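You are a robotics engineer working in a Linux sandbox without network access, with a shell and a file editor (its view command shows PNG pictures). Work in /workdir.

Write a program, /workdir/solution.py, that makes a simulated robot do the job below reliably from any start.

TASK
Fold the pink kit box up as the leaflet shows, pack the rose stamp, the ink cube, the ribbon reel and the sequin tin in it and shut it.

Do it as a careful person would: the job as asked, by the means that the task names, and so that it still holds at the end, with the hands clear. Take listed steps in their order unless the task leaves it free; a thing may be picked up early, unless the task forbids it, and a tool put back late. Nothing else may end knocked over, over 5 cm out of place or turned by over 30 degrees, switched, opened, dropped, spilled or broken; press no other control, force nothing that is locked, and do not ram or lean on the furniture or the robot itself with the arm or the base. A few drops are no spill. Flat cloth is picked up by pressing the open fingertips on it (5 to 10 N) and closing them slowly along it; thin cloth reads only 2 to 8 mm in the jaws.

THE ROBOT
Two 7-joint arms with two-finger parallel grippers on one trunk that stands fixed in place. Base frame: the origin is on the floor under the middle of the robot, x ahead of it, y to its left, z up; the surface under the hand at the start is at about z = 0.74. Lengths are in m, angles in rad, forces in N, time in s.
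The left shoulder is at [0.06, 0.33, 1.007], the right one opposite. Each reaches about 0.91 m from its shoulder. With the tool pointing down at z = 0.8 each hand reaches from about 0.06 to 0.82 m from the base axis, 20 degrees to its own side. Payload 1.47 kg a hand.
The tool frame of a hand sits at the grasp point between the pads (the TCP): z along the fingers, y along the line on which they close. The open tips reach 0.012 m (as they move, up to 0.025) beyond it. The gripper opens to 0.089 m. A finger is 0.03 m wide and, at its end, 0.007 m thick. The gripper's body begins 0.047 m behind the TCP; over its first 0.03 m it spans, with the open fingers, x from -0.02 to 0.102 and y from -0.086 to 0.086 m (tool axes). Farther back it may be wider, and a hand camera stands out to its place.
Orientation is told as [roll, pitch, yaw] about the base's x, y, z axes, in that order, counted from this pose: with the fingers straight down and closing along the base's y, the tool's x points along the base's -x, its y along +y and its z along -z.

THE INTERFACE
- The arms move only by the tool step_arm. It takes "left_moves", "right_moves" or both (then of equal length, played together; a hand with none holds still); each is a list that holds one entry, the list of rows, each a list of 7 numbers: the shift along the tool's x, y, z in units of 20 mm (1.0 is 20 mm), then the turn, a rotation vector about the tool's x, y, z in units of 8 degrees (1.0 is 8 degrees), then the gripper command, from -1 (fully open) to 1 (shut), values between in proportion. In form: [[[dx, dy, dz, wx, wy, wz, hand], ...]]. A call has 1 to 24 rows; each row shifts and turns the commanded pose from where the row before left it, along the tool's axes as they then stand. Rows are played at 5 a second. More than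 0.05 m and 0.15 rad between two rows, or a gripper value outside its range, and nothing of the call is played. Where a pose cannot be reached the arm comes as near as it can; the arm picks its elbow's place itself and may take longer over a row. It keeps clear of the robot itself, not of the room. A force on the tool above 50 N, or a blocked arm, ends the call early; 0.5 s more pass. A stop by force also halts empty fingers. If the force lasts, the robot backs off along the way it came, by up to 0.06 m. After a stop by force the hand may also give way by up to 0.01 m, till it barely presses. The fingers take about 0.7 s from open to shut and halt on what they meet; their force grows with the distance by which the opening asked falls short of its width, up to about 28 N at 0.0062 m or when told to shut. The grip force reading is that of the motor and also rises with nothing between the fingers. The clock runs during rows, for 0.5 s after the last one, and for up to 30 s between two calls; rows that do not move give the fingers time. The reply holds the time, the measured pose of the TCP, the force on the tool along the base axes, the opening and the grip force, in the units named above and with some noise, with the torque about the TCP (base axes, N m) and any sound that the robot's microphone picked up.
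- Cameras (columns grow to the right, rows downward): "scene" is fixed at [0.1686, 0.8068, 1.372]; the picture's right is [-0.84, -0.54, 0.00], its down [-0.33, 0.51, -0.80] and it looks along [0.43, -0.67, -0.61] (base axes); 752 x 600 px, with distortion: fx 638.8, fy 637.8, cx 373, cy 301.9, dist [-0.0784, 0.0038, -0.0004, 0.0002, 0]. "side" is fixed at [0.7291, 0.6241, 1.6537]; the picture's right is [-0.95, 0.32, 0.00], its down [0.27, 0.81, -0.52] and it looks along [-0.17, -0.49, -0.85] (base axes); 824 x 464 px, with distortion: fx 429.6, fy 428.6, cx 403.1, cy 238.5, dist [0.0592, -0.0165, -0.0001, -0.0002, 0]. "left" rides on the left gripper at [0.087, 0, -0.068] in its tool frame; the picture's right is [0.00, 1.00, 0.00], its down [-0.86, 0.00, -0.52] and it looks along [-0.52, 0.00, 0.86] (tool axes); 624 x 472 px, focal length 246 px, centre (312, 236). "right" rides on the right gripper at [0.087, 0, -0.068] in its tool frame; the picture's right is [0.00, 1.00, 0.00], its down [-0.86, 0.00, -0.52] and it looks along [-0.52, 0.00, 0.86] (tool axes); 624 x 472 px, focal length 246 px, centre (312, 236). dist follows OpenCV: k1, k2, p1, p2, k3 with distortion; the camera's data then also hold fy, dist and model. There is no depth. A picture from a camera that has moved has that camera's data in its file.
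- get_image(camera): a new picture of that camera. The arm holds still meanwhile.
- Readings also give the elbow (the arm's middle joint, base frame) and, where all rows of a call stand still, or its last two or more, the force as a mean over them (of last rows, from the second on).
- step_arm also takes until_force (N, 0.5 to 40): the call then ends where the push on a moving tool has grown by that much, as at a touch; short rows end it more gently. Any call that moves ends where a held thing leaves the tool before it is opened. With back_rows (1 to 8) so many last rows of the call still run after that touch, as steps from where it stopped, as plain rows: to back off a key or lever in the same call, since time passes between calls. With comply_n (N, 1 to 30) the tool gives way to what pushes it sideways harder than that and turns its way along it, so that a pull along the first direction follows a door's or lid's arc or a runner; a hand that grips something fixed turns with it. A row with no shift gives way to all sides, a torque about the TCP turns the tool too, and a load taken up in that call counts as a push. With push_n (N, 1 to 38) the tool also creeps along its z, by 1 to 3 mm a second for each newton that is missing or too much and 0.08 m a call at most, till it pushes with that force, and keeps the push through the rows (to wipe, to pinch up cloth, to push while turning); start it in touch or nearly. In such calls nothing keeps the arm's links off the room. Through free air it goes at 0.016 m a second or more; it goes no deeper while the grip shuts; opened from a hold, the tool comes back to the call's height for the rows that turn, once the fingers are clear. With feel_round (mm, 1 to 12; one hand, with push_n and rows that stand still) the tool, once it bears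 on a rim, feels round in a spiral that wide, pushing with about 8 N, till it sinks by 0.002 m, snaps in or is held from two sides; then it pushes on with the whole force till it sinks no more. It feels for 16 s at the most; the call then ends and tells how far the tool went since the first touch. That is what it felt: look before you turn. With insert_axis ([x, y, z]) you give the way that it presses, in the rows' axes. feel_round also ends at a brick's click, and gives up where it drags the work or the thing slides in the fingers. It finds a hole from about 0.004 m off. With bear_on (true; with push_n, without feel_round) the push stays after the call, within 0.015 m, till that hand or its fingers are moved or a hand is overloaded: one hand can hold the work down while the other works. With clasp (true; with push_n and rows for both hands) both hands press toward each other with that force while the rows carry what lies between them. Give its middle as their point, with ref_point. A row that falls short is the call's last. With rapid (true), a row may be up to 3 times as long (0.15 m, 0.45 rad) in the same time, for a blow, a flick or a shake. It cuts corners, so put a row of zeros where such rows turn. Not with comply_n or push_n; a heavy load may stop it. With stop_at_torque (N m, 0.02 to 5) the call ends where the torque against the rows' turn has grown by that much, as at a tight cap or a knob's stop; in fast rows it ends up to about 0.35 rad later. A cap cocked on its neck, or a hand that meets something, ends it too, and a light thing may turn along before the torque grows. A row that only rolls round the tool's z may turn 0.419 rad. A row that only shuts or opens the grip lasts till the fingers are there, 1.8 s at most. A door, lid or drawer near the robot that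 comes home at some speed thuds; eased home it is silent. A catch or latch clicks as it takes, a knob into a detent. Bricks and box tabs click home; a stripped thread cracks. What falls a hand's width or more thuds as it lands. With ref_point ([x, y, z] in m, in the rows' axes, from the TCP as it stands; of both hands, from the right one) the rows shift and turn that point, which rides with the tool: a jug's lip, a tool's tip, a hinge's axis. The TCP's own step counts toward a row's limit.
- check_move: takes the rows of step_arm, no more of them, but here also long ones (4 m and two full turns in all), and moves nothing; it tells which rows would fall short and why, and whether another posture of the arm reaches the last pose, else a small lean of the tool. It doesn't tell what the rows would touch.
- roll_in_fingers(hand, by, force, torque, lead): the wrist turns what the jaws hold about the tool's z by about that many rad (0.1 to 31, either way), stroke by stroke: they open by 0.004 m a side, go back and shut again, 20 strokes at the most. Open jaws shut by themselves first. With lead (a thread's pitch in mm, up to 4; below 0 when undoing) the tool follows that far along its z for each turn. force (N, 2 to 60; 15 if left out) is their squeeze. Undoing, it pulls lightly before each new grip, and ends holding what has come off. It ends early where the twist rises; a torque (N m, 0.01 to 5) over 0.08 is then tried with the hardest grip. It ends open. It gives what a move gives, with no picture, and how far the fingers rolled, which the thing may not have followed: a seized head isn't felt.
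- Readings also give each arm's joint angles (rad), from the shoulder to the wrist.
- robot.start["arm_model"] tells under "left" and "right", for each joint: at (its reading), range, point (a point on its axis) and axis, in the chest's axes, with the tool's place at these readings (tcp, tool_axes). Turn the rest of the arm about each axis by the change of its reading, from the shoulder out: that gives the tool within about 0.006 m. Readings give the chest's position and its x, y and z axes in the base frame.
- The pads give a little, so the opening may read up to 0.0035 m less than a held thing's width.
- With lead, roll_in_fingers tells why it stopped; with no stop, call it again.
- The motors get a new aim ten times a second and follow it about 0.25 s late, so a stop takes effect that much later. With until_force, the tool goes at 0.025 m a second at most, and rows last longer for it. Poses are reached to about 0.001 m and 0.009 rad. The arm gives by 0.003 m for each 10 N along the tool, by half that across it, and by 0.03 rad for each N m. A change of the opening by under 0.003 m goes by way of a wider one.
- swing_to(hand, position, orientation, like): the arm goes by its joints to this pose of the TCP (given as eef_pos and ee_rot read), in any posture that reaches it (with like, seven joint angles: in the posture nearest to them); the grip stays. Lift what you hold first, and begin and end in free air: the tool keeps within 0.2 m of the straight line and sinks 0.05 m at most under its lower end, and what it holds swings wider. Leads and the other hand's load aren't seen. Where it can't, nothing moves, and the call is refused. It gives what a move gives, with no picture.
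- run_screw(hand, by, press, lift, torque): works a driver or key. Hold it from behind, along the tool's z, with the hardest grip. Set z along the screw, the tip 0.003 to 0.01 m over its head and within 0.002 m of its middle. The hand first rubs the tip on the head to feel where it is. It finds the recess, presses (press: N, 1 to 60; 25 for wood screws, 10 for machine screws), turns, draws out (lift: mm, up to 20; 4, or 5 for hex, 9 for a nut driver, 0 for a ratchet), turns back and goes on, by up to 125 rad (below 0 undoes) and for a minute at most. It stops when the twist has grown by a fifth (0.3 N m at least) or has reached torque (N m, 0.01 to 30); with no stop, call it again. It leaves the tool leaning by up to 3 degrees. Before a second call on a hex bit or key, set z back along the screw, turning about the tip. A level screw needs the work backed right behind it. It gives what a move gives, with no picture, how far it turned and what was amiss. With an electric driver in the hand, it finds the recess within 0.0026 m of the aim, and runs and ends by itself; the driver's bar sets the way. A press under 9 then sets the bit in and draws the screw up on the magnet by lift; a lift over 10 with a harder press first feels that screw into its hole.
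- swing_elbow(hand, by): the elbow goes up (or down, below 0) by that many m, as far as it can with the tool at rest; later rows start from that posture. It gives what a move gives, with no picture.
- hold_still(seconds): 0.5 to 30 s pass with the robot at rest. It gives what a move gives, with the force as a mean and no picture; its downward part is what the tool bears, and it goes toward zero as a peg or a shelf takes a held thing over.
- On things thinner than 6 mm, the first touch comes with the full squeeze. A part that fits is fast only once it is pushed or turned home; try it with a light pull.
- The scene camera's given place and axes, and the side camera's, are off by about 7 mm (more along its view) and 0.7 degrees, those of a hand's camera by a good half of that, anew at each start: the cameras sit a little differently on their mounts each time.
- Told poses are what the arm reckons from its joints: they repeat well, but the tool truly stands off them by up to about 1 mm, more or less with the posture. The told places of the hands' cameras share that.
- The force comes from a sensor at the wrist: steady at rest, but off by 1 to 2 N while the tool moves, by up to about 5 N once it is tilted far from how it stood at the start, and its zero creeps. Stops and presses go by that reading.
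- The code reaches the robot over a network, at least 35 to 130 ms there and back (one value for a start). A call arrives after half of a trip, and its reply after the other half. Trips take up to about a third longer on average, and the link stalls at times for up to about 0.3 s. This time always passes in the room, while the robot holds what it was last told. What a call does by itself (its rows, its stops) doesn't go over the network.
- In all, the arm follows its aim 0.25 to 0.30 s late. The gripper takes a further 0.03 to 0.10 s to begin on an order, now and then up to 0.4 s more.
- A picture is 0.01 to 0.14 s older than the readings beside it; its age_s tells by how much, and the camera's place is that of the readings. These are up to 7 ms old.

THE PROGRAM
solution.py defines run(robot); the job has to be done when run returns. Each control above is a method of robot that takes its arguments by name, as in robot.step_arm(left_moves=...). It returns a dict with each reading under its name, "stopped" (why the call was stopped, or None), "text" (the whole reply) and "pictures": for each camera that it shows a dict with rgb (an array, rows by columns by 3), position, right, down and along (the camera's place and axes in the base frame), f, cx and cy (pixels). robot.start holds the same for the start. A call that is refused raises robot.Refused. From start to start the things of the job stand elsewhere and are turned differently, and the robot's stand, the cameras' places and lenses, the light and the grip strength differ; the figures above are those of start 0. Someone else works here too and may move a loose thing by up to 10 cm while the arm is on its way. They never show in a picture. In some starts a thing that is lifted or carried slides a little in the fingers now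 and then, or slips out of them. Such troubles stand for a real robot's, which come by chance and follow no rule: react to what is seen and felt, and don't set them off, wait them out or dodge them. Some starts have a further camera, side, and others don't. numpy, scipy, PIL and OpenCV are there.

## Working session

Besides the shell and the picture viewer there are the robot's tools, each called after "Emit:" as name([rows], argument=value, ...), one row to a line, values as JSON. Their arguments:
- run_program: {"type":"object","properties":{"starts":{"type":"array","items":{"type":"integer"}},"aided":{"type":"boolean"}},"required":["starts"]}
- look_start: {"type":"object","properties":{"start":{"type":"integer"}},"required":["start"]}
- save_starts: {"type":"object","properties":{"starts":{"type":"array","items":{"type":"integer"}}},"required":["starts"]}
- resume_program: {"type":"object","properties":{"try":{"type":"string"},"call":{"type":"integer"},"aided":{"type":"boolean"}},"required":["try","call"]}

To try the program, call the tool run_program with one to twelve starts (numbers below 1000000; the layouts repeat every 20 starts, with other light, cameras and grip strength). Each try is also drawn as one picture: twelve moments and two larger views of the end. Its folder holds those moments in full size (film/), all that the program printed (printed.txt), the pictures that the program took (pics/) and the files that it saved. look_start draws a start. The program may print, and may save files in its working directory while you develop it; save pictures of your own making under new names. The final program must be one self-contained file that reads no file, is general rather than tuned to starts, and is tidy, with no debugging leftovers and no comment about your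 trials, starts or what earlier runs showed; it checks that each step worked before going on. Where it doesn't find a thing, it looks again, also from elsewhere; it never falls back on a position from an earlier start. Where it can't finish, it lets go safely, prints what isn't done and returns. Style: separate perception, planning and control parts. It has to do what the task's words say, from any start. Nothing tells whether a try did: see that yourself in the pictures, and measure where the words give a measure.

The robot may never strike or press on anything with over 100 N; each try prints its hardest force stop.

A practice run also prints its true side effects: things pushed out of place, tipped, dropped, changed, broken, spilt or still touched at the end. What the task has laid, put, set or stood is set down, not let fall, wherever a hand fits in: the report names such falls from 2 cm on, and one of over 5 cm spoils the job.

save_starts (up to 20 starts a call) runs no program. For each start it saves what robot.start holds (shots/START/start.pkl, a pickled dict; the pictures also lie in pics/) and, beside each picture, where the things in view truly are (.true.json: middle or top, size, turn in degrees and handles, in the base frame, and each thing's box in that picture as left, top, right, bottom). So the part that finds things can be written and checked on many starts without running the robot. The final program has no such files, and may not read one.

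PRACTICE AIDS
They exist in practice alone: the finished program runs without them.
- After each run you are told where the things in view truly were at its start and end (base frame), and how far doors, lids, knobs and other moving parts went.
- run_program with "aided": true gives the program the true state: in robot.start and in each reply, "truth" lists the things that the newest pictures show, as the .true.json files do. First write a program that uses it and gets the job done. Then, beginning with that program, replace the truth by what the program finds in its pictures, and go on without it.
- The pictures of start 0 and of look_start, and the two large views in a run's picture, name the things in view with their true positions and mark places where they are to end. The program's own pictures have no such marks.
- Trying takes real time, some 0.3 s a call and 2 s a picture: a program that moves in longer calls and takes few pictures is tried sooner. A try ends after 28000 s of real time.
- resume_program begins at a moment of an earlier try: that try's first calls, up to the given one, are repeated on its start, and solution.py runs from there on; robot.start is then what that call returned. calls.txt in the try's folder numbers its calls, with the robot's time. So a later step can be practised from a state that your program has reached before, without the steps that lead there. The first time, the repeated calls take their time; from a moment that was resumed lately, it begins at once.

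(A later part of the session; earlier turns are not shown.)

Emit:
run_program(starts=[102,105,107,111,112,119,123,129,130,133], aided=true)

```text
start 102: the program ran to its end; ended at 1011 s after 517 calls; force stops 0; side effects: none; picture: runs/065_start102/film.png
truly, at the start (base frame, m): pink kit box middle [0.489, -0.114, 0.741], turned -11.0 degrees; rose stamp middle [0.367, -0.418, 0.751], turned -129.0 degrees; pink kit box inside top [0.489, -0.113, 0.743], turned -11.0 degrees; ink cube middle [0.622, 0.267, 0.75], turned -94.0 degrees; ribbon reel middle [0.7, -0.311, 0.75], turned 133.0 degrees; sequin tin middle [0.45, 0.303, 0.751], turned 160.0 degrees; pink kit box left lid wing middle [0.433, 0.128, 0.741], turned to 0.0 degrees (shut 90.0, open 0.0); pink kit box left back ear middle [0.402, 0.018, 0.741], turned to 0.0 degrees (shut 90.0, open 0.0); pink kit box left front ear middle [0.36, -0.207, 0.741], turned to -0.0 degrees (shut 90.0, open 0.0); pink kit box front wall middle [0.468, -0.227, 0.741], turned to -0.0 degrees (shut 90.0, open 0.0); pink kit box wall top middle [0.462, -0.256, 0.741], turned to -0.0 degrees (shut 90.0, open 0.0); pink kit box inner wall middle [0.457, -0.284, 0.741], turned to -0.0 degrees (shut 90.0, open 0.0); pink kit box lid middle [0.53, 0.106, 0.741], turned to 0.0 degrees (shut 90.0, open 0.0); pink kit box left side middle [0.381, -0.094, 0.741], turned to 0.0 degrees (shut 90.0, open 0.0); pink kit box back wall middle [0.51, -0.002, 0.741], turned to -0.0 degrees (shut 90.0, open 0.0); pink kit box lid flap middle [0.55, 0.209, 0.741], turned to 0.0 degrees (shut 90.0, open 0.0)
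truly, at the end (base frame, m): pink kit box middle [0.391, -0.084, 0.741], turned 1.0 degrees; rose stamp middle [0.423, -0.115, 0.754], turned -179.0 degrees; pink kit box inside top [0.391, -0.082, 0.743], turned 1.0 degrees; ink cube middle [0.351, -0.046, 0.753], turned 91.0 degrees; ribbon reel middle [0.353, -0.107, 0.753], turned 134.0 degrees; sequin tin middle [0.425, -0.053, 0.754], turned 145.0 degrees; pink kit box wall top middle [0.392, -0.17, 0.793], turned to 89.9 degrees (shut 90.0, open 0.0); pink kit box front wall middle [0.392, -0.173, 0.767], turned to 89.4 degrees (shut 90.0, open 0.0); pink kit box lid flap middle [0.392, -0.162, 0.772], turned to 87.7 degrees (shut 90.0, open 0.0); pink kit box inner wall middle [0.392, -0.166, 0.767], turned to 89.3 degrees (shut 90.0, open 0.0); pink kit box right front ear middle [0.447, -0.169, 0.767], turned to 89.6 degrees (shut 90.0, open 0.0); pink kit box left front ear middle [0.337, -0.17, 0.767], turned to 89.6 degrees (shut 90.0, open 0.0); pink kit box lid middle [0.391, -0.077, 0.793], turned to 92.0 degrees (shut 90.0, open 0.0); pink kit box right lid wing middle [0.469, -0.079, 0.773], turned to 92.6 degrees (shut 90.0, open 0.0); pink kit box left lid wing middle [0.311, -0.081, 0.773], turned to 89.8 degrees (shut 90.0, open 0.0); pink kit box right side middle [0.475, -0.083, 0.767], turned to 89.2 degrees (shut 90.0, open 0.0)
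truly, parts that move: pink kit box left lid wing turns from 90 (shut) to 0 (open) degrees: 0 at the start, 0 to 150.5 on the way, 89.8 at the end; pink kit box left back ear turns from 90 (shut) to 0 (open) degrees: 0 at the start, -38.1 to 159.3 on the way, 89.5 at the end; pink kit box left front ear turns from 90 (shut) to 0 (open) degrees: -0 at the start, -38.1 to 159.1 on the way, 89.6 at the end; pink kit box front wall turns from 90 (shut) to 0 (open) degrees: -0 at the start, -0.1 to 90.6 on the way, 89.4 at the end; pink kit box wall top turns from 90 (shut) to 0 (open) degrees: -0 at the start, -0.9 to 94.9 on the way, 89.9 at the end; pink kit box inner wall turns from 90 (shut) to 0 (open) degrees: -0 at the start, -0 to 100.5 on the way, 89.3 at the end; pink kit box lid turns from 90 (shut) to 0 (open) degrees: 0 at the start, -0.5 to 92.3 on the way, 92 at the end; pink kit box left side turns from 90 (shut) to 0 (open) degrees: 0 at the start, 0 to 149 on the way, 89.4 at the end
517 DONE t 1011

start 105: the program ran to its end; ended at 1028 s after 527 calls; force stops 0; side effects: none; picture: runs/065_start105/film.png
truly, at the start (base frame, m): pink kit box middle [0.435, -0.121, 0.741], turned -25.0 degrees; rose stamp middle [0.609, -0.454, 0.751], turned 131.0 degrees; pink kit box inside top [0.435, -0.119, 0.743], turned -25.0 degrees; ink cube middle [0.354, 0.136, 0.75], turned 129.0 degrees; ribbon reel middle [0.752, -0.273, 0.75], turned -61.0 degrees; sequin tin middle [0.516, 0.325, 0.751], turned -57.0 degrees; pink kit box left lid wing middle [0.439, 0.128, 0.741], turned to 0.0 degrees (shut 90.0, open 0.0); pink kit box lid middle [0.528, 0.083, 0.741], turned to 0.0 degrees (shut 90.0, open 0.0); pink kit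 box right front ear middle [0.487, -0.271, 0.741], turned to -0.0 degrees (shut 90.0, open 0.0); pink kit box left back ear middle [0.383, 0.029, 0.741], turned to 0.0 degrees (shut 90.0, open 0.0); pink kit box lid flap middle [0.571, 0.179, 0.741], turned to 0.0 degrees (shut 90.0, open 0.0); pink kit box front wall middle [0.387, -0.225, 0.741], turned to -0.0 degrees (shut 90.0, open 0.0); pink kit box wall top middle [0.375, -0.251, 0.741], turned to -0.0 degrees (shut 90.0, open 0.0); pink kit box back wall middle [0.482, -0.016, 0.741], turned to -0.0 degrees (shut 90.0, open 0.0); pink kit box inner wall middle [0.363, -0.277, 0.741], turned to 0.0 degrees (shut 90.0, open 0.0); pink kit box right side middle [0.534, -0.166, 0.741], turned to 0.0 degrees (shut 90.0, open 0.0)
truly, at the end (base frame, m): pink kit box middle [0.396, -0.081, 0.741], turned 0.0 degrees; rose stamp middle [0.431, -0.108, 0.754], turned -180.0 degrees; pink kit box inside top [0.396, -0.079, 0.743], turned 0.0 degrees; ink cube middle [0.359, -0.042, 0.753], turned 91.0 degrees; ribbon reel middle [0.359, -0.107, 0.753], turned -61.0 degrees; sequin tin middle [0.432, -0.044, 0.754], turned -58.0 degrees; pink kit box wall top middle [0.397, -0.167, 0.793], turned to 87.3 degrees (shut 90.0, open 0.0); pink kit box front wall middle [0.397, -0.17, 0.767], turned to 89.4 degrees (shut 90.0, open 0.0); pink kit box lid flap middle [0.396, -0.159, 0.772], turned to 87.4 degrees (shut 90.0, open 0.0); pink kit box inner wall middle [0.396, -0.163, 0.768], turned to 91.9 degrees (shut 90.0, open 0.0); pink kit box right front ear middle [0.452, -0.166, 0.767], turned to 89.6 degrees (shut 90.0, open 0.0); pink kit box left front ear middle [0.342, -0.167, 0.767], turned to 89.6 degrees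 (shut 90.0, open 0.0); wild rose die middle [0.454, 0.543, 0.776], turned -65.0 degrees; pink kit box lid middle [0.396, -0.074, 0.793], turned to 92.3 degrees (shut 90.0, open 0.0); pink kit box right lid wing middle [0.474, -0.076, 0.773], turned to 92.9 degrees (shut 90.0, open 0.0); pink kit box left lid wing middle [0.317, -0.078, 0.773], turned to 92.1 degrees (shut 90.0, open 0.0)
truly, parts that move: pink kit box left lid wing turns from 90 (shut) to 0 (open) degrees: 0 at the start, 0 to 154.2 on the way, 92.1 at the end; pink kit box lid turns from 90 (shut) to 0 (open) degrees: 0 at the start, -0.5 to 92.3 on the way, 92.3 at the end; pink kit box right front ear turns from 90 (shut) to 0 (open) degrees: -0 at the start, -28.8 to 156.9 on the way, 89.6 at the end; pink kit box left back ear turns from 90 (shut) to 0 (open) degrees: 0 at the start, -44.9 to 158.9 on the way, 89.4 at the end; pink kit box lid flap turns from 90 (shut) to 0 (open) degrees: 0 at the start, 0 to 114.3 on the way, 87.4 at the end; pink kit box front wall turns from 90 (shut) to 0 (open) degrees: -0 at the start, -0.1 to 90.6 on the way, 89.4 at the end; pink kit box wall top turns from 90 (shut) to 0 (open) degrees: -0 at the start, -0.8 to 96.7 on the way, 87.3 at the end; pink kit box back wall turns from 90 (shut) to 0 (open) degrees: -0 at the start, -0.2 to 90.5 on the way, 87.5 at the end
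409 Could not pack the ribbon reel: stopped in row 12 (right hand): the held thing left the tool; the commanded pose is now the measured one
527 DONE t 1028

start 107: the program ran to its end; ended at 983 s after 545 calls; force stops 0; side effects: none; picture: runs/065_start107/film.png
truly, at the start (base frame, m): pink kit box middle [0.613, -0.076, 0.741], turned -2.0 degrees; rose stamp middle [0.725, -0.317, 0.751], turned -8.0 degrees; pink kit box inside top [0.613, -0.074, 0.743], turned -2.0 degrees; ink cube middle [0.508, 0.27, 0.75], turned -64.0 degrees; ribbon reel middle [0.803, -0.329, 0.75], turned -83.0 degrees; sequin tin middle [0.756, 0.303, 0.751], turned 128.0 degrees; pink kit box left lid wing middle [0.523, 0.156, 0.741], turned to 0.0 degrees (shut 90.0, open 0.0); pink kit box left back ear middle [0.508, 0.043, 0.741], turned to 0.0 degrees (shut 90.0, open 0.0); pink kit box lid middle [0.622, 0.148, 0.741], turned to 0.0 degrees (shut 90.0, open 0.0); pink kit box left front ear middle [0.499, -0.186, 0.741], turned to -0.0 degrees (shut 90.0, open 0.0); pink kit box lid flap middle [0.627, 0.253, 0.741], turned to 0.0 degrees (shut 90.0, open 0.0); pink kit box back wall middle [0.618, 0.039, 0.741], turned to -0.0 degrees (shut 90.0, open 0.0); pink kit box left side middle [0.503, -0.071, 0.741], turned to 0.0 degrees (shut 90.0, open 0.0); pink kit box inner wall middle [0.606, -0.248, 0.741], turned to -0.0 degrees (shut 90.0, open 0.0); pink kit box wall top middle [0.607, -0.22, 0.741], turned to -0.0 degrees (shut 90.0, open 0.0); pink kit box front wall middle [0.608, -0.191, 0.741], turned to -0.0 degrees (shut 90.0, open 0.0)
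truly, at the end (base frame, m): pink kit box middle [0.547, -0.085, 0.741], turned 1.0 degrees; rose stamp middle [0.58, -0.113, 0.754], turned 1.0 degrees; ink cube middle [0.504, -0.046, 0.753], turned -90.0 degrees; ribbon reel middle [0.511, -0.109, 0.753], turned -82.0 degrees; sequin tin middle [0.583, -0.05, 0.754], turned -97.0 degrees; pink kit box wall top middle [0.548, -0.171, 0.793], turned to 84.1 degrees (shut 90.0, open 0.0); pink kit box front wall middle [0.548, -0.174, 0.767], turned to 89.5 degrees (shut 90.0, open 0.0); pink kit box lid flap middle [0.548, -0.163, 0.772], turned to 88.3 degrees (shut 90.0, open 0.0); pink kit box inner wall middle [0.548, -0.167, 0.768], turned to 95.3 degrees (shut 90.0, open 0.0); pink kit box left front ear middle [0.493, -0.171, 0.767], turned to 89.6 degrees (shut 90.0, open 0.0); pink kit box right front ear middle [0.603, -0.17, 0.767], turned to 89.6 degrees (shut 90.0, open 0.0); pink kit box lid middle [0.547, -0.079, 0.793], turned to 91.2 degrees (shut 90.0, open 0.0); pink kit box left lid wing middle [0.468, -0.083, 0.773], turned to 90.9 degrees (shut 90.0, open 0.0); pink kit box right lid wing middle [0.626, -0.081, 0.773], turned to 91.3 degrees (shut 90.0, open 0.0); pink kit box left side middle [0.463, -0.086, 0.767], turned to 89.2 degrees (shut 90.0, open 0.0); pink kit box right side middle [0.632, -0.084, 0.767], turned to 89.2 degrees (shut 90.0, open 0.0)
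truly, parts that move: pink kit box left lid wing turns from 90 (shut) to 0 (open) degrees: 0 at the start, 0 to 152.1 on the way, 90.9 at the end; pink kit box left back ear turns from 90 (shut) to 0 (open) degrees: 0 at the start, -27.9 to 159.9 on the way, 89.5 at the end; pink kit box lid turns from 90 (shut) to 0 (open) degrees: 0 at the start, -0.5 to 91.2 on the way, 91.2 at the end; pink kit box left front ear turns from 90 (shut) to 0 (open) degrees: -0 at the start, -27.9 to 159.9 on the way, 89.6 at the end; pink kit box lid flap turns from 90 (shut) to 0 (open) degrees: 0 at the start, 0 to 120 on the way, 88.3 at the end; pink kit box back wall turns from 90 (shut) to 0 (open) degrees: -0 at the start, -0.2 to 90.5 on the way, 88.6 at the end; pink kit box left side turns from 90 (shut) to 0 (open) degrees: 0 at the start, 0 to 146.6 on the way, 89.2 at the end; pink kit box inner wall turns from 90 (shut) to 0 (open) degrees: -0 at the start, -0 to 109.2 on the way, 95.3 at the end
545 DONE t 982

start 111: the program ran to its end; ended at 942 s after 499 calls; force stops 1, the hardest at 50 N; side effects: none; picture: runs/065_start111/film.png
truly, at the start (base frame, m): pink kit box middle [0.512, -0.18, 0.741], turned 4.0 degrees; rose stamp middle [0.444, -0.434, 0.751], turned 93.0 degrees; pink kit box inside top [0.512, -0.178, 0.743], turned 4.0 degrees; ink cube middle [0.375, 0.199, 0.75], turned 161.0 degrees; ribbon reel middle [0.722, -0.356, 0.75], turned -134.0 degrees; sequin tin middle [0.491, 0.354, 0.751], turned -32.0 degrees; pink kit box left lid wing middle [0.398, 0.041, 0.741], turned to 0.0 degrees (shut 90.0, open 0.0); pink kit box left front ear middle [0.41, -0.302, 0.741], turned to -0.0 degrees (shut 90.0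, open 0.0); pink kit box left side middle [0.403, -0.187, 0.741], turned to 0.0 degrees (shut 90.0, open 0.0); pink kit box lid middle [0.498, 0.044, 0.741], turned to 0.0 degrees (shut 90.0, open 0.0); pink kit box lid flap middle [0.491, 0.148, 0.741], turned to 0.0 degrees (shut 90.0, open 0.0); pink kit box left back ear middle [0.395, -0.073, 0.741], turned to 0.0 degrees (shut 90.0, open 0.0); pink kit box front wall middle [0.52, -0.295, 0.741], turned to -0.0 degrees (shut 90.0, open 0.0); pink kit box wall top middle [0.521, -0.323, 0.741], turned to -0.0 degrees (shut 90.0, open 0.0); pink kit box inner wall middle [0.523, -0.352, 0.741], turned to -0.0 degrees (shut 90.0, open 0.0); pink kit box back wall middle [0.505, -0.066, 0.741], turned to -0.0 degrees (shut 90.0, open 0.0)
truly, at the end (base frame, m): pink kit box middle [0.398, -0.083, 0.741], turned 2.0 degrees; rose stamp middle [0.43, -0.112, 0.754], turned -178.0 degrees; pink kit box inside top [0.398, -0.081, 0.743], turned 2.0 degrees; ink cube middle [0.353, -0.048, 0.753], turned -178.0 degrees; ribbon reel middle [0.359, -0.108, 0.753], turned -132.0 degrees; sequin tin middle [0.433, -0.049, 0.754], turned -29.0 degrees; pink kit box wall top middle [0.4, -0.169, 0.793], turned to 84.3 degrees (shut 90.0, open 0.0); pink kit box front wall middle [0.4, -0.172, 0.767], turned to 89.5 degrees (shut 90.0, open 0.0); pink kit box lid flap middle [0.4, -0.161, 0.772], turned to 89.1 degrees (shut 90.0, open 0.0); pink kit box inner wall middle [0.4, -0.165, 0.768], turned to 94.8 degrees (shut 90.0, open 0.0); pink kit box left front ear middle [0.345, -0.17, 0.767], turned to 89.6 degrees (shut 90.0, open 0.0); pink kit box right front ear middle [0.455, -0.167, 0.767], turned to 89.6 degrees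 (shut 90.0, open 0.0); wild rose die middle [0.454, 0.493, 0.776], turned -65.0 degrees; heart die middle [0.529, 0.495, 0.776], turned -117.0 degrees; pink kit box lid middle [0.398, -0.077, 0.793], turned to 90.8 degrees (shut 90.0, open 0.0); pink kit box left lid wing middle [0.319, -0.083, 0.773], turned to 91.5 degrees (shut 90.0, open 0.0)
truly, parts that move: pink kit box left lid wing turns from 90 (shut) to 0 (open) degrees: 0 at the start, 0 to 153 on the way, 91.5 at the end; pink kit box left front ear turns from 90 (shut) to 0 (open) degrees: -0 at the start, -41.9 to 158.4 on the way, 89.6 at the end; pink kit box left side turns from 90 (shut) to 0 (open) degrees: 0 at the start, 0 to 150 on the way, 89.3 at the end; pink kit box lid turns from 90 (shut) to 0 (open) degrees: 0 at the start, -0.4 to 90.8 on the way, 90.8 at the end; pink kit box lid flap turns from 90 (shut) to 0 (open) degrees: 0 at the start, 0 to 116.9 on the way, 89.1 at the end; pink kit box left back ear turns from 90 (shut) to 0 (open) degrees: 0 at the start, -41.8 to 159.5 on the way, 89.5 at the end; pink kit box front wall turns from 90 (shut) to 0 (open) degrees: -0 at the start, -0.1 to 90.8 on the way, 89.5 at the end; pink kit box wall top turns from 90 (shut) to 0 (open) degrees: -0 at the start, -0.8 to 93.3 on the way, 84.3 at the end
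499 DONE t 942

start 112: the program ran to its end; ended at 1004 s after 550 calls; force stops 0; side effects: none; picture: runs/065_start112/film.png
truly, at the start (base frame, m): pink kit box middle [0.639, -0.079, 0.741], turned 10.0 degrees; rose stamp middle [0.728, -0.427, 0.751], turned -86.0 degrees; pink kit box inside top [0.639, -0.077, 0.743], turned 10.0 degrees; ink cube middle [0.692, 0.365, 0.75], turned 88.0 degrees; ribbon reel middle [0.549, -0.31, 0.75], turned 59.0 degrees; sequin tin middle [0.617, 0.391, 0.751], turned 91.0 degrees; pink kit box left lid wing middle [0.503, 0.129, 0.741], turned to 0.0 degrees (shut 90.0, open 0.0); pink kit box left back ear middle [0.512, 0.015, 0.741], turned to 0.0 degrees (shut 90.0, open 0.0); pink kit box left front ear middle [0.551, -0.211, 0.741], turned to -0.0 degrees (shut 90.0, open 0.0); pink kit box lid middle [0.602, 0.142, 0.741], turned to 0.0 degrees (shut 90.0, open 0.0); pink kit box lid flap middle [0.584, 0.246, 0.741], turned to 0.0 degrees (shut 90.0, open 0.0); pink kit box back wall middle [0.62, 0.034, 0.741], turned to -0.0 degrees (shut 90.0, open 0.0); pink kit box left side middle [0.531, -0.097, 0.741], turned to 0.0 degrees (shut 90.0, open 0.0); pink kit box front wall middle [0.659, -0.192, 0.741], turned to -0.0 degrees (shut 90.0, open 0.0); pink kit box wall top middle [0.663, -0.221, 0.741], turned to -0.0 degrees (shut 90.0, open 0.0); pink kit box inner wall middle [0.668, -0.249, 0.741], turned to -0.0 degrees (shut 90.0, open 0.0)
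truly, at the end (base frame, m): pink kit box middle [0.545, -0.078, 0.741], turned -2.0 degrees; rose stamp middle [0.567, -0.108, 0.754], turned -2.0 degrees; ink cube middle [0.502, -0.038, 0.753], turned 89.0 degrees; sequin tin middle [0.578, -0.048, 0.754], turned 89.0 degrees; pink kit box wall top middle [0.542, -0.164, 0.793], turned to 88.2 degrees (shut 90.0, open 0.0); pink kit box front wall middle [0.542, -0.167, 0.767], turned to 89.4 degrees (shut 90.0, open 0.0); pink kit box lid flap middle [0.542, -0.156, 0.772], turned to 89.1 degrees (shut 90.0, open 0.0); pink kit box inner wall middle [0.542, -0.16, 0.768], turned to 91.0 degrees (shut 90.0, open 0.0); pink kit box right front ear middle [0.597, -0.165, 0.767], turned to 89.6 degrees (shut 90.0, open 0.0); pink kit box lid middle [0.545, -0.072, 0.793], turned to 90.8 degrees (shut 90.0, open 0.0); pink kit box right lid wing middle [0.623, -0.078, 0.773], turned to 92.4 degrees (shut 90.0, open 0.0); pink kit box right side middle [0.629, -0.08, 0.767], turned to 89.2 degrees (shut 90.0, open 0.0); pink kit box left lid wing middle [0.464, -0.073, 0.773], turned to 87.8 degrees (shut 90.0, open 0.0); pink kit box left side middle [0.46, -0.076, 0.767], turned to 89.2 degrees (shut 90.0, open 0.0); wild rose die middle [0.604, 0.593, 0.776], turned -65.0 degrees; heart die middle [0.679, 0.595, 0.776], turned -117.0 degrees
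truly, parts that move: pink kit box left lid wing turns from 90 (shut) to 0 (open) degrees: 0 at the start, 0 to 146 on the way, 87.8 at the end; pink kit box left back ear turns from 90 (shut) to 0 (open) degrees: 0 at the start, -27.9 to 159.3 on the way, 89.5 at the end; pink kit box left front ear turns from 90 (shut) to 0 (open) degrees: -0 at the start, -27.9 to 159.9 on the way, 89.6 at the end; pink kit box lid turns from 90 (shut) to 0 (open) degrees: 0 at the start, -0.5 to 90.8 on the way, 90.8 at the end; pink kit box lid flap turns from 90 (shut) to 0 (open) degrees: 0 at the start, 0 to 117.4 on the way, 89.1 at the end; pink kit box back wall turns from 90 (shut) to 0 (open) degrees: -0 at the start, -0.2 to 90.5 on the way, 89 at the end; pink kit box left side turns from 90 (shut) to 0 (open) degrees: 0 at the start, 0 to 146.8 on the way, 89.2 at the end; pink kit box front wall turns from 90 (shut) to 0 (open) degrees: -0 at the start, -0.1 to 90.9 on the way, 89.4 at the end
391 Could not pack the rose stamp: the rose stamp is not where it was
550 DONE t 1004

start 119: the program ran to its end; ended at 981 s after 514 calls; force stops 0; side effects: none; picture: runs/065_start119/film.png
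truly, at the start (base frame, m): pink kit box middle [0.566, -0.111, 0.741], turned 1.0 degrees; rose stamp middle [0.4, -0.274, 0.751], turned 93.0 degrees; pink kit box inside top [0.566, -0.109, 0.743], turned 1.0 degrees; ink cube middle [0.594, 0.285, 0.75], turned -11.0 degrees; ribbon reel middle [0.51, -0.376, 0.75], turned 25.0 degrees; sequin tin middle [0.699, 0.372, 0.751], turned 43.0 degrees; pink kit box inner wall middle [0.568, -0.283, 0.741], turned to -0.0 degrees (shut 90.0, open 0.0); pink kit box left front ear middle [0.458, -0.227, 0.741], turned to -0.0 degrees (shut 90.0, open 0.0); pink kit box wall top middle [0.568, -0.255, 0.741], turned to -0.0 degrees (shut 90.0, open 0.0); pink kit box front wall middle [0.567, -0.226, 0.741], turned to -0.0 degrees (shut 90.0, open 0.0); pink kit box left lid wing middle [0.464, 0.116, 0.741], turned to 0.0 degrees (shut 90.0, open 0.0); pink kit box left side middle [0.456, -0.112, 0.741], turned to 0.0 degrees (shut 90.0, open 0.0); pink kit box right front ear middle [0.677, -0.225, 0.741], turned to -0.0 degrees (shut 90.0, open 0.0); pink kit box left back ear middle [0.455, 0.002, 0.741], turned to 0.0 degrees (shut 90.0, open 0.0); pink kit box lid middle [0.564, 0.113, 0.741], turned to 0.0 degrees (shut 90.0, open 0.0); pink kit box right side middle [0.676, -0.11, 0.741], turned to 0.0 degrees (shut 90.0, open 0.0)
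truly, at the end (base frame, m): pink kit box middle [0.444, -0.083, 0.741], turned 0.0 degrees; rose stamp middle [0.478, -0.114, 0.754], turned 180.0 degrees; pink kit box inside top [0.444, -0.082, 0.743], turned 0.0 degrees; ink cube middle [0.4, -0.045, 0.753], turned -90.0 degrees; ribbon reel middle [0.405, -0.112, 0.753], turned 25.0 degrees; sequin tin middle [0.48, -0.049, 0.754], turned 44.0 degrees; pink kit box wall top middle [0.443, -0.169, 0.793], turned to 87.5 degrees (shut 90.0, open 0.0); pink kit box front wall middle [0.443, -0.173, 0.767], turned to 89.4 degrees (shut 90.0, open 0.0); pink kit box lid flap middle [0.443, -0.161, 0.772], turned to 87.8 degrees (shut 90.0, open 0.0); pink kit box inner wall middle [0.443, -0.166, 0.768], turned to 91.7 degrees (shut 90.0, open 0.0); pink kit box right front ear middle [0.498, -0.17, 0.767], turned to 89.6 degrees (shut 90.0, open 0.0); pink kit box left front ear middle [0.388, -0.169, 0.767], turned to 89.6 degrees (shut 90.0, open 0.0); pink kit box lid middle [0.444, -0.077, 0.793], turned to 92.0 degrees (shut 90.0, open 0.0); pink kit box right lid wing middle [0.522, -0.08, 0.773], turned to 93.1 degrees (shut 90.0, open 0.0); pink kit box right side middle [0.528, -0.084, 0.767], turned to 89.2 degrees (shut 90.0, open 0.0); pink kit box left lid wing middle [0.364, -0.08, 0.773], turned to 89.7 degrees (shut 90.0, open 0.0)
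truly, parts that move: pink kit box inner wall turns from 90 (shut) to 0 (open) degrees: -0 at the start, -0 to 100 on the way, 91.7 at the end; pink kit box left front ear turns from 90 (shut) to 0 (open) degrees: -0 at the start, -27.9 to 158.2 on the way, 89.6 at the end; pink kit box wall top turns from 90 (shut) to 0 (open) degrees: -0 at the start, -0.9 to 96.9 on the way, 87.5 at the end; pink kit box front wall turns from 90 (shut) to 0 (open) degrees: -0 at the start, -0.1 to 91 on the way, 89.4 at the end; pink kit box left lid wing turns from 90 (shut) to 0 (open) degrees: 0 at the start, 0 to 150.2 on the way, 89.7 at the end; pink kit box left side turns from 90 (shut) to 0 (open) degrees: 0 at the start, 0 to 146.8 on the way, 89.2 at the end; pink kit box right front ear turns from 90 (shut) to 0 (open) degrees: -0 at the start, -27.9 to 156.9 on the way, 89.6 at the end; pink kit box left back ear turns from 90 (shut) to 0 (open) degrees: 0 at the start, -27.9 to 159.6 on the way, 89.5 at the end
514 DONE t 981

start 123: the program ran to its end; ended at 979 s after 528 calls; force stops 0; side effects: none; picture: runs/065_start123/film.png
truly, at the start (base frame, m): pink kit box middle [0.52, -0.098, 0.741], turned 2.0 degrees; rose stamp middle [0.61, -0.37, 0.751], turned -9.0 degrees; pink kit box inside top [0.52, -0.097, 0.743], turned 2.0 degrees; ink cube middle [0.5, 0.326, 0.75], turned -72.0 degrees; ribbon reel middle [0.579, -0.473, 0.75], turned -74.0 degrees; sequin tin middle [0.689, 0.215, 0.751], turned -61.0 degrees; pink kit box left lid wing middle [0.413, 0.125, 0.741], turned to 0.0 degrees (shut 90.0, open 0.0); pink kit box lid middle [0.512, 0.126, 0.741], turned to 0.0 degrees (shut 90.0, open 0.0); pink kit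 box left back ear middle [0.407, 0.012, 0.741], turned to 0.0 degrees (shut 90.0, open 0.0); pink kit box back wall middle [0.516, 0.016, 0.741], turned to -0.0 degrees (shut 90.0, open 0.0); pink kit box left front ear middle [0.415, -0.217, 0.741], turned to -0.0 degrees (shut 90.0, open 0.0); pink kit box lid flap middle [0.508, 0.231, 0.741], turned to 0.0 degrees (shut 90.0, open 0.0); pink kit box right lid wing middle [0.611, 0.133, 0.741], turned to 0.0 degrees (shut 90.0, open 0.0); pink kit box right back ear middle [0.626, 0.02, 0.741], turned to 0.0 degrees (shut 90.0, open 0.0); pink kit box wall top middle [0.526, -0.242, 0.741], turned to -0.0 degrees (shut 90.0, open 0.0); pink kit box inner wall middle [0.527, -0.27, 0.741], turned to -0.0 degrees (shut 90.0, open 0.0)
truly, at the end (base frame, m): pink kit box middle [0.498, -0.085, 0.741], turned 1.0 degrees; rose stamp middle [0.533, -0.109, 0.754], turned 1.0 degrees; pink kit box inside top [0.498, -0.083, 0.743], turned 1.0 degrees; ink cube middle [0.456, -0.047, 0.753], turned -89.0 degrees; ribbon reel middle [0.461, -0.111, 0.753], turned -74.0 degrees; sequin tin middle [0.529, -0.046, 0.754], turned 75.0 degrees; pink kit box wall top middle [0.499, -0.171, 0.793], turned to 87.2 degrees (shut 90.0, open 0.0); pink kit box front wall middle [0.499, -0.174, 0.767], turned to 89.4 degrees (shut 90.0, open 0.0); pink kit box lid flap middle [0.499, -0.162, 0.772], turned to 87.8 degrees (shut 90.0, open 0.0); pink kit box inner wall middle [0.499, -0.167, 0.768], turned to 92.0 degrees (shut 90.0, open 0.0); pink kit box left front ear middle [0.444, -0.171, 0.767], turned to 89.6 degrees (shut 90.0, open 0.0); pink kit box right front ear middle [0.554, -0.17, 0.767], turned to 89.6 degrees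 (shut 90.0, open 0.0); pink kit box lid middle [0.498, -0.078, 0.793], turned to 91.9 degrees (shut 90.0, open 0.0); wild rose die middle [0.554, 0.543, 0.776], turned -65.0 degrees; pink kit box left lid wing middle [0.419, -0.082, 0.773], turned to 90.6 degrees (shut 90.0, open 0.0); pink kit box right lid wing middle [0.577, -0.08, 0.773], turned to 92.6 degrees (shut 90.0, open 0.0)
truly, parts that move: pink kit box left lid wing turns from 90 (shut) to 0 (open) degrees: 0 at the start, 0 to 151.6 on the way, 90.6 at the end; pink kit box lid turns from 90 (shut) to 0 (open) degrees: 0 at the start, -0.4 to 92.3 on the way, 91.9 at the end; pink kit box left back ear turns from 90 (shut) to 0 (open) degrees: 0 at the start, -27.9 to 159.9 on the way, 89.5 at the end; pink kit box back wall turns from 90 (shut) to 0 (open) degrees: -0 at the start, -0.2 to 90.5 on the way, 87.9 at the end; pink kit box left front ear turns from 90 (shut) to 0 (open) degrees: -0 at the start, -27.9 to 159.7 on the way, 89.6 at the end; pink kit box lid flap turns from 90 (shut) to 0 (open) degrees: 0 at the start, 0 to 117 on the way, 87.8 at the end; pink kit box right lid wing turns from 90 (shut) to 0 (open) degrees: 0 at the start, 0 to 155.1 on the way, 92.6 at the end; pink kit box right back ear turns from 90 (shut) to 0 (open) degrees: 0 at the start, -24.9 to 158 on the way, 89.5 at the end
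411 Could not pack the ribbon reel: the ribbon reel is not where it was
528 DONE t 979

start 129: the program ran to its end; ended at 998 s after 526 calls; force stops 0; side effects: none; picture: runs/065_start129/film.png
truly, at the start (base frame, m): pink kit box middle [0.509, 0.027, 0.741], turned -7.0 degrees; rose stamp middle [0.813, -0.184, 0.751], turned 125.0 degrees; pink kit box inside top [0.509, 0.029, 0.743], turned -7.0 degrees; ink cube middle [0.491, 0.424, 0.75], turned 20.0 degrees; ribbon reel middle [0.661, -0.372, 0.75], turned -18.0 degrees; sequin tin middle [0.56, 0.439, 0.751], turned -154.0 degrees; pink kit box inner wall middle [0.488, -0.144, 0.741], turned to -0.0 degrees (shut 90.0, open 0.0); pink kit box wall top middle [0.492, -0.116, 0.741], turned to -0.0 degrees (shut 90.0, open 0.0); pink kit box left lid wing middle [0.438, 0.265, 0.741], turned to 0.0 degrees (shut 90.0, open 0.0); pink kit box front wall middle [0.495, -0.087, 0.741], turned to -0.0 degrees (shut 90.0, open 0.0); pink kit box left front ear middle [0.386, -0.074, 0.741], turned to -0.0 degrees (shut 90.0, open 0.0); pink kit box lid middle [0.537, 0.25, 0.741], turned to 0.0 degrees (shut 90.0, open 0.0); pink kit box lid flap middle [0.55, 0.354, 0.741], turned to 0.0 degrees (shut 90.0, open 0.0); pink kit box left back ear middle [0.415, 0.154, 0.741], turned to 0.0 degrees (shut 90.0, open 0.0); pink kit box back wall middle [0.523, 0.141, 0.741], turned to -0.0 degrees (shut 90.0, open 0.0); pink kit box right front ear middle [0.604, -0.101, 0.741], turned to -0.0 degrees (shut 90.0, open 0.0)
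truly, at the end (base frame, m): pink kit box middle [0.5, -0.012, 0.741], turned -1.0 degrees; rose stamp middle [0.527, -0.039, 0.754], turned 179.0 degrees; pink kit box inside top [0.5, -0.01, 0.743], turned -1.0 degrees; ink cube middle [0.458, 0.026, 0.753], turned -1.0 degrees; ribbon reel middle [0.457, -0.037, 0.753], turned -19.0 degrees; sequin tin middle [0.534, 0.023, 0.754], turned -154.0 degrees; pink kit box wall top middle [0.498, -0.098, 0.793], turned to 86.5 degrees (shut 90.0, open 0.0); pink kit box front wall middle [0.498, -0.101, 0.767], turned to 89.4 degrees (shut 90.0, open 0.0); pink kit box lid flap middle [0.498, -0.09, 0.772], turned to 89.2 degrees (shut 90.0, open 0.0); pink kit box inner wall middle [0.498, -0.094, 0.768], turned to 92.7 degrees (shut 90.0, open 0.0); pink kit box right front ear middle [0.553, -0.099, 0.767], turned to 89.6 degrees (shut 90.0, open 0.0); pink kit box left front ear middle [0.443, -0.097, 0.767], turned to 89.6 degrees (shut 90.0, open 0.0); pink kit box back wall middle [0.501, 0.078, 0.767], turned to 89.0 degrees (shut 90.0, open 0.0); pink kit box left back ear middle [0.446, 0.075, 0.767], turned to 89.5 degrees (shut 90.0, open 0.0); pink kit box right back ear middle [0.557, 0.073, 0.767], turned to 89.5 degrees (shut 90.0, open 0.0); pink kit box lid middle [0.5, -0.006, 0.793], turned to 90.8 degrees (shut 90.0, open 0.0)
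truly, parts that move: pink kit box inner wall turns from 90 (shut) to 0 (open) degrees: -0 at the start, -0 to 109.1 on the way, 92.7 at the end; pink kit box wall top turns from 90 (shut) to 0 (open) degrees: -0 at the start, -0.8 to 97.2 on the way, 86.5 at the end; pink kit box left lid wing turns from 90 (shut) to 0 (open) degrees: 0 at the start, 0 to 152 on the way, 90.9 at the end; pink kit box front wall turns from 90 (shut) to 0 (open) degrees: -0 at the start, -0.1 to 90.9 on the way, 89.4 at the end; pink kit box left front ear turns from 90 (shut) to 0 (open) degrees: -0 at the start, -26.4 to 158.9 on the way, 89.6 at the end; pink kit box lid turns from 90 (shut) to 0 (open) degrees: 0 at the start, -0.4 to 91.2 on the way, 90.8 at the end; pink kit box lid flap turns from 90 (shut) to 0 (open) degrees: 0 at the start, 0 to 117.5 on the way, 89.2 at the end; pink kit box left back ear turns from 90 (shut) to 0 (open) degrees: 0 at the start, -26.4 to 157.5 on the way, 89.5 at the end
526 DONE t 998

start 130: the program ran to its end; ended at 998 s after 530 calls; force stops 0; side effects: none; picture: runs/065_start130/film.png
truly, at the start (base frame, m): pink kit box middle [0.601, -0.088, 0.741], turned 13.0 degrees; rose stamp middle [0.845, -0.311, 0.751], turned 9.0 degrees; pink kit box inside top [0.601, -0.086, 0.743], turned 13.0 degrees; ink cube middle [0.471, 0.322, 0.75], turned 133.0 degrees; ribbon reel middle [0.562, -0.433, 0.75], turned 44.0 degrees; sequin tin middle [0.797, 0.29, 0.751], turned -170.0 degrees; pink kit box left lid wing middle [0.453, 0.111, 0.741], turned to 0.0 degrees (shut 90.0, open 0.0); pink kit box lid flap middle [0.527, 0.233, 0.741], turned to 0.0 degrees (shut 90.0, open 0.0); pink kit box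 lid middle [0.55, 0.13, 0.741], turned to 0.0 degrees (shut 90.0, open 0.0); pink kit box left side middle [0.494, -0.113, 0.741], turned to 0.0 degrees (shut 90.0, open 0.0); pink kit box left front ear middle [0.52, -0.225, 0.741], turned to -0.0 degrees (shut 90.0, open 0.0); pink kit box left back ear middle [0.469, -0.001, 0.741], turned to 0.0 degrees (shut 90.0, open 0.0); pink kit box back wall middle [0.575, 0.024, 0.741], turned to -0.0 degrees (shut 90.0, open 0.0); pink kit box right lid wing middle [0.647, 0.156, 0.741], turned to 0.0 degrees (shut 90.0, open 0.0); pink kit box front wall middle [0.627, -0.2, 0.741], turned to -0.0 degrees (shut 90.0, open 0.0); pink kit box wall top middle [0.634, -0.228, 0.741], turned to -0.0 degrees (shut 90.0, open 0.0)
truly, at the end (base frame, m): pink kit box middle [0.496, -0.085, 0.741], turned 0.0 degrees; rose stamp middle [0.528, -0.112, 0.754], turned 0.0 degrees; ribbon reel middle [0.46, -0.111, 0.753], turned 44.0 degrees; sequin tin middle [0.532, -0.046, 0.754], turned -171.0 degrees; pink kit box wall top middle [0.496, -0.171, 0.793], turned to 86.7 degrees (shut 90.0, open 0.0); pink kit box front wall middle [0.496, -0.175, 0.767], turned to 89.4 degrees (shut 90.0, open 0.0); pink kit box lid flap middle [0.496, -0.164, 0.772], turned to 88.7 degrees (shut 90.0, open 0.0); pink kit box inner wall middle [0.496, -0.167, 0.768], turned to 92.5 degrees (shut 90.0, open 0.0); pink kit box right front ear middle [0.551, -0.171, 0.767], turned to 89.6 degrees (shut 90.0, open 0.0); pink kit box lid middle [0.496, -0.079, 0.793], turned to 91.2 degrees (shut 90.0, open 0.0); wild rose die middle [0.554, 0.543, 0.776], turned -65.0 degrees; pink kit box right lid wing middle [0.575, -0.083, 0.773], turned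 to 91.7 degrees (shut 90.0, open 0.0); pink kit box left lid wing middle [0.417, -0.082, 0.773], turned to 91.6 degrees (shut 90.0, open 0.0); pink kit box right side middle [0.581, -0.085, 0.767], turned to 89.2 degrees (shut 90.0, open 0.0); heart die middle [0.629, 0.545, 0.776], turned -117.0 degrees; pink kit box left side middle [0.412, -0.085, 0.767], turned to 89.7 degrees (shut 90.0, open 0.0)
truly, parts that move: pink kit box left lid wing turns from 90 (shut) to 0 (open) degrees: 0 at the start, 0 to 153.2 on the way, 91.6 at the end; pink kit box lid flap turns from 90 (shut) to 0 (open) degrees: 0 at the start, 0 to 117.4 on the way, 88.7 at the end; pink kit box lid turns from 90 (shut) to 0 (open) degrees: 0 at the start, -0.4 to 91.2 on the way, 91.2 at the end; pink kit box left side turns from 90 (shut) to 0 (open) degrees: 0 at the start, 0 to 149.1 on the way, 89.7 at the end; pink kit box left front ear turns from 90 (shut) to 0 (open) degrees: -0 at the start, -38.2 to 157.6 on the way, 89.6 at the end; pink kit box left back ear turns from 90 (shut) to 0 (open) degrees: 0 at the start, -38.2 to 158.6 on the way, 89.5 at the end; pink kit box back wall turns from 90 (shut) to 0 (open) degrees: -0 at the start, -0.2 to 90.5 on the way, 88.7 at the end; pink kit box right lid wing turns from 90 (shut) to 0 (open) degrees: 0 at the start, 0 to 153.5 on the way, 91.7 at the end
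530 DONE t 998

start 133: the program ran to its end; ended at 983 s after 526 calls; force stops 0; side effects: none; picture: runs/065_start133/film.png
truly, at the start (base frame, m): pink kit box middle [0.57, -0.095, 0.741], turned 29.0 degrees; rose stamp middle [0.471, -0.373, 0.751], turned 142.0 degrees; pink kit box inside top [0.569, -0.093, 0.743], turned 29.0 degrees; ink cube middle [0.459, 0.326, 0.75], turned -14.0 degrees; ribbon reel middle [0.593, -0.399, 0.75], turned -54.0 degrees; sequin tin middle [0.659, 0.185, 0.751], turned -22.0 degrees; pink kit box left lid wing middle [0.373, 0.056, 0.741], turned to 0.0 degrees (shut 90.0, open 0.0); pink kit box left side middle [0.474, -0.148, 0.741], turned to 0.0 degrees (shut 90.0, open 0.0); pink kit box lid middle [0.461, 0.102, 0.741], turned to 0.0 degrees (shut 90.0, open 0.0); pink kit box left front ear middle [0.53, -0.248, 0.741], turned to -0.0 degrees (shut 90.0, open 0.0); pink kit box lid flap middle [0.41, 0.193, 0.741], turned to 0.0 degrees (shut 90.0, open 0.0); pink kit box left back ear middle [0.419, -0.048, 0.741], turned to 0.0 degrees (shut 90.0, open 0.0); pink kit box back wall middle [0.514, 0.006, 0.741], turned to -0.0 degrees (shut 90.0, open 0.0); pink kit box right lid wing middle [0.546, 0.153, 0.741], turned to 0.0 degrees (shut 90.0, open 0.0); pink kit box front wall middle [0.625, -0.195, 0.741], turned to -0.0 degrees (shut 90.0, open 0.0); pink kit box wall top middle [0.639, -0.22, 0.741], turned to -0.0 degrees (shut 90.0, open 0.0)
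truly, at the end (base frame, m): pink kit box middle [0.446, -0.084, 0.741], turned 0.0 degrees; rose stamp middle [0.478, -0.114, 0.754], turned 179.0 degrees; pink kit box inside top [0.446, -0.082, 0.743], turned 0.0 degrees; ink cube middle [0.404, -0.046, 0.753], turned 0.0 degrees; ribbon reel middle [0.405, -0.107, 0.753], turned -54.0 degrees; sequin tin middle [0.482, -0.051, 0.754], turned -47.0 degrees; pink kit box wall top middle [0.445, -0.17, 0.793], turned to 88.9 degrees (shut 90.0, open 0.0); pink kit box front wall middle [0.445, -0.173, 0.767], turned to 89.4 degrees (shut 90.0, open 0.0); pink kit box lid flap middle [0.445, -0.162, 0.772], turned to 88.1 degrees (shut 90.0, open 0.0); pink kit box inner wall middle [0.445, -0.166, 0.767], turned to 90.3 degrees (shut 90.0, open 0.0); pink kit box right front ear middle [0.5, -0.17, 0.767], turned to 89.6 degrees (shut 90.0, open 0.0); pink kit box left front ear middle [0.39, -0.17, 0.767], turned to 89.6 degrees (shut 90.0, open 0.0); pink kit box lid middle [0.446, -0.077, 0.793], turned to 91.7 degrees (shut 90.0, open 0.0); pink kit box right lid wing middle [0.525, -0.081, 0.773], turned to 91.2 degrees (shut 90.0, open 0.0); pink kit box left lid wing middle [0.366, -0.08, 0.773], turned to 90.2 degrees (shut 90.0, open 0.0); pink kit box right side middle [0.53, -0.084, 0.767], turned to 89.2 degrees (shut 90.0, open 0.0)
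truly, parts that move: pink kit box left lid wing turns from 90 (shut) to 0 (open) degrees: 0 at the start, 0 to 151.1 on the way, 90.2 at the end; pink kit box left side turns from 90 (shut) to 0 (open) degrees: 0 at the start, 0 to 146.6 on the way, 89.2 at the end; pink kit box lid turns from 90 (shut) to 0 (open) degrees: 0 at the start, -0.5 to 92.2 on the way, 91.7 at the end; pink kit box left front ear turns from 90 (shut) to 0 (open) degrees: -0 at the start, -27.9 to 159.5 on the way, 89.6 at the end; pink kit box lid flap turns from 90 (shut) to 0 (open) degrees: 0 at the start, 0 to 118.6 on the way, 88.1 at the end; pink kit box left back ear turns from 90 (shut) to 0 (open) degrees: 0 at the start, -27.9 to 158.4 on the way, 89.5 at the end; pink kit box back wall turns from 90 (shut) to 0 (open) degrees: -0 at the start, -0.2 to 90.5 on the way, 88.2 at the end; pink kit box right lid wing turns from 90 (shut) to 0 (open) degrees: 0 at the start, 0 to 152.9 on the way, 91.2 at the end
526 DONE t 983
```

```bash
cd /workdir && ls && ls runs | tail -15 && grep -n -i "stopped\|force" runs/065_start111/log.txt | head -30; grep -h "leant\|lidgap" runs/065*/log.txt
```

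```text
P.py
e1.py
e2.py
e3.py
ed.py
lg
lib0.py
mk.py
mk.sh
pics
py
runs
s1.py
shots
solution.py
src
start0
summ.py
t1.py
t2.py
t3.py
t4.py
t5.py
t6.py
t7.py
t8.py
t9.py
tj.py
v
vz.py
x1.py
x2.py
063_start112
063_start115
063_start116
063_start118
063_start119
065_start102
065_start105
065_start107
065_start111
065_start112
065_start119
065_start123
065_start129
065_start130
065_start133
65:  [111] stopped in row 9 (right hand): the force on the tool passed its limit at 50 N (the readings are from after the stop); the commanded pose is now the measured one
100:  [143] stopped in row 8 (left hand): the held thing left the tool; the commanded pose is now the measured one
120:  [164] stopped in row 8 (left hand): the held thing left the tool; the commanded pose is now the measured one
218:  [262] stopped in row 8 (left hand): the held thing left the tool; the commanded pose is now the measured one
265:  [312] stopped in row 8 (right hand): the held thing left the tool; the commanded pose is now the measured one
291:  [338] stopped in row 8 (right hand): the held thing left the tool; the commanded pose is now the measured one
312:  [361] stopped in row 6 (right hand): the held thing left the tool; the commanded pose is now the measured one
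MEASURE 514 lidgap 4 true 92.0 87.9
MEASURE 524 lidgap 2 true 92.3 87.5
MEASURE 542 lidgap 3 true 91.2 88.6
MEASURE 495 lidgap 2 true 90.8 89.0
MEASURE 547 lidgap 3 true 90.8 89.0
MEASURE 510 lidgap 2 true 92.0 87.9
MEASURE 525 lidgap 1 true 91.9 87.9
MEASURE 520 lidgap 3 true 90.8 89.0
MEASURE 527 lidgap 3 true 91.2 88.7
MEASURE 522 lidgap 4 true 91.7 88.2
```

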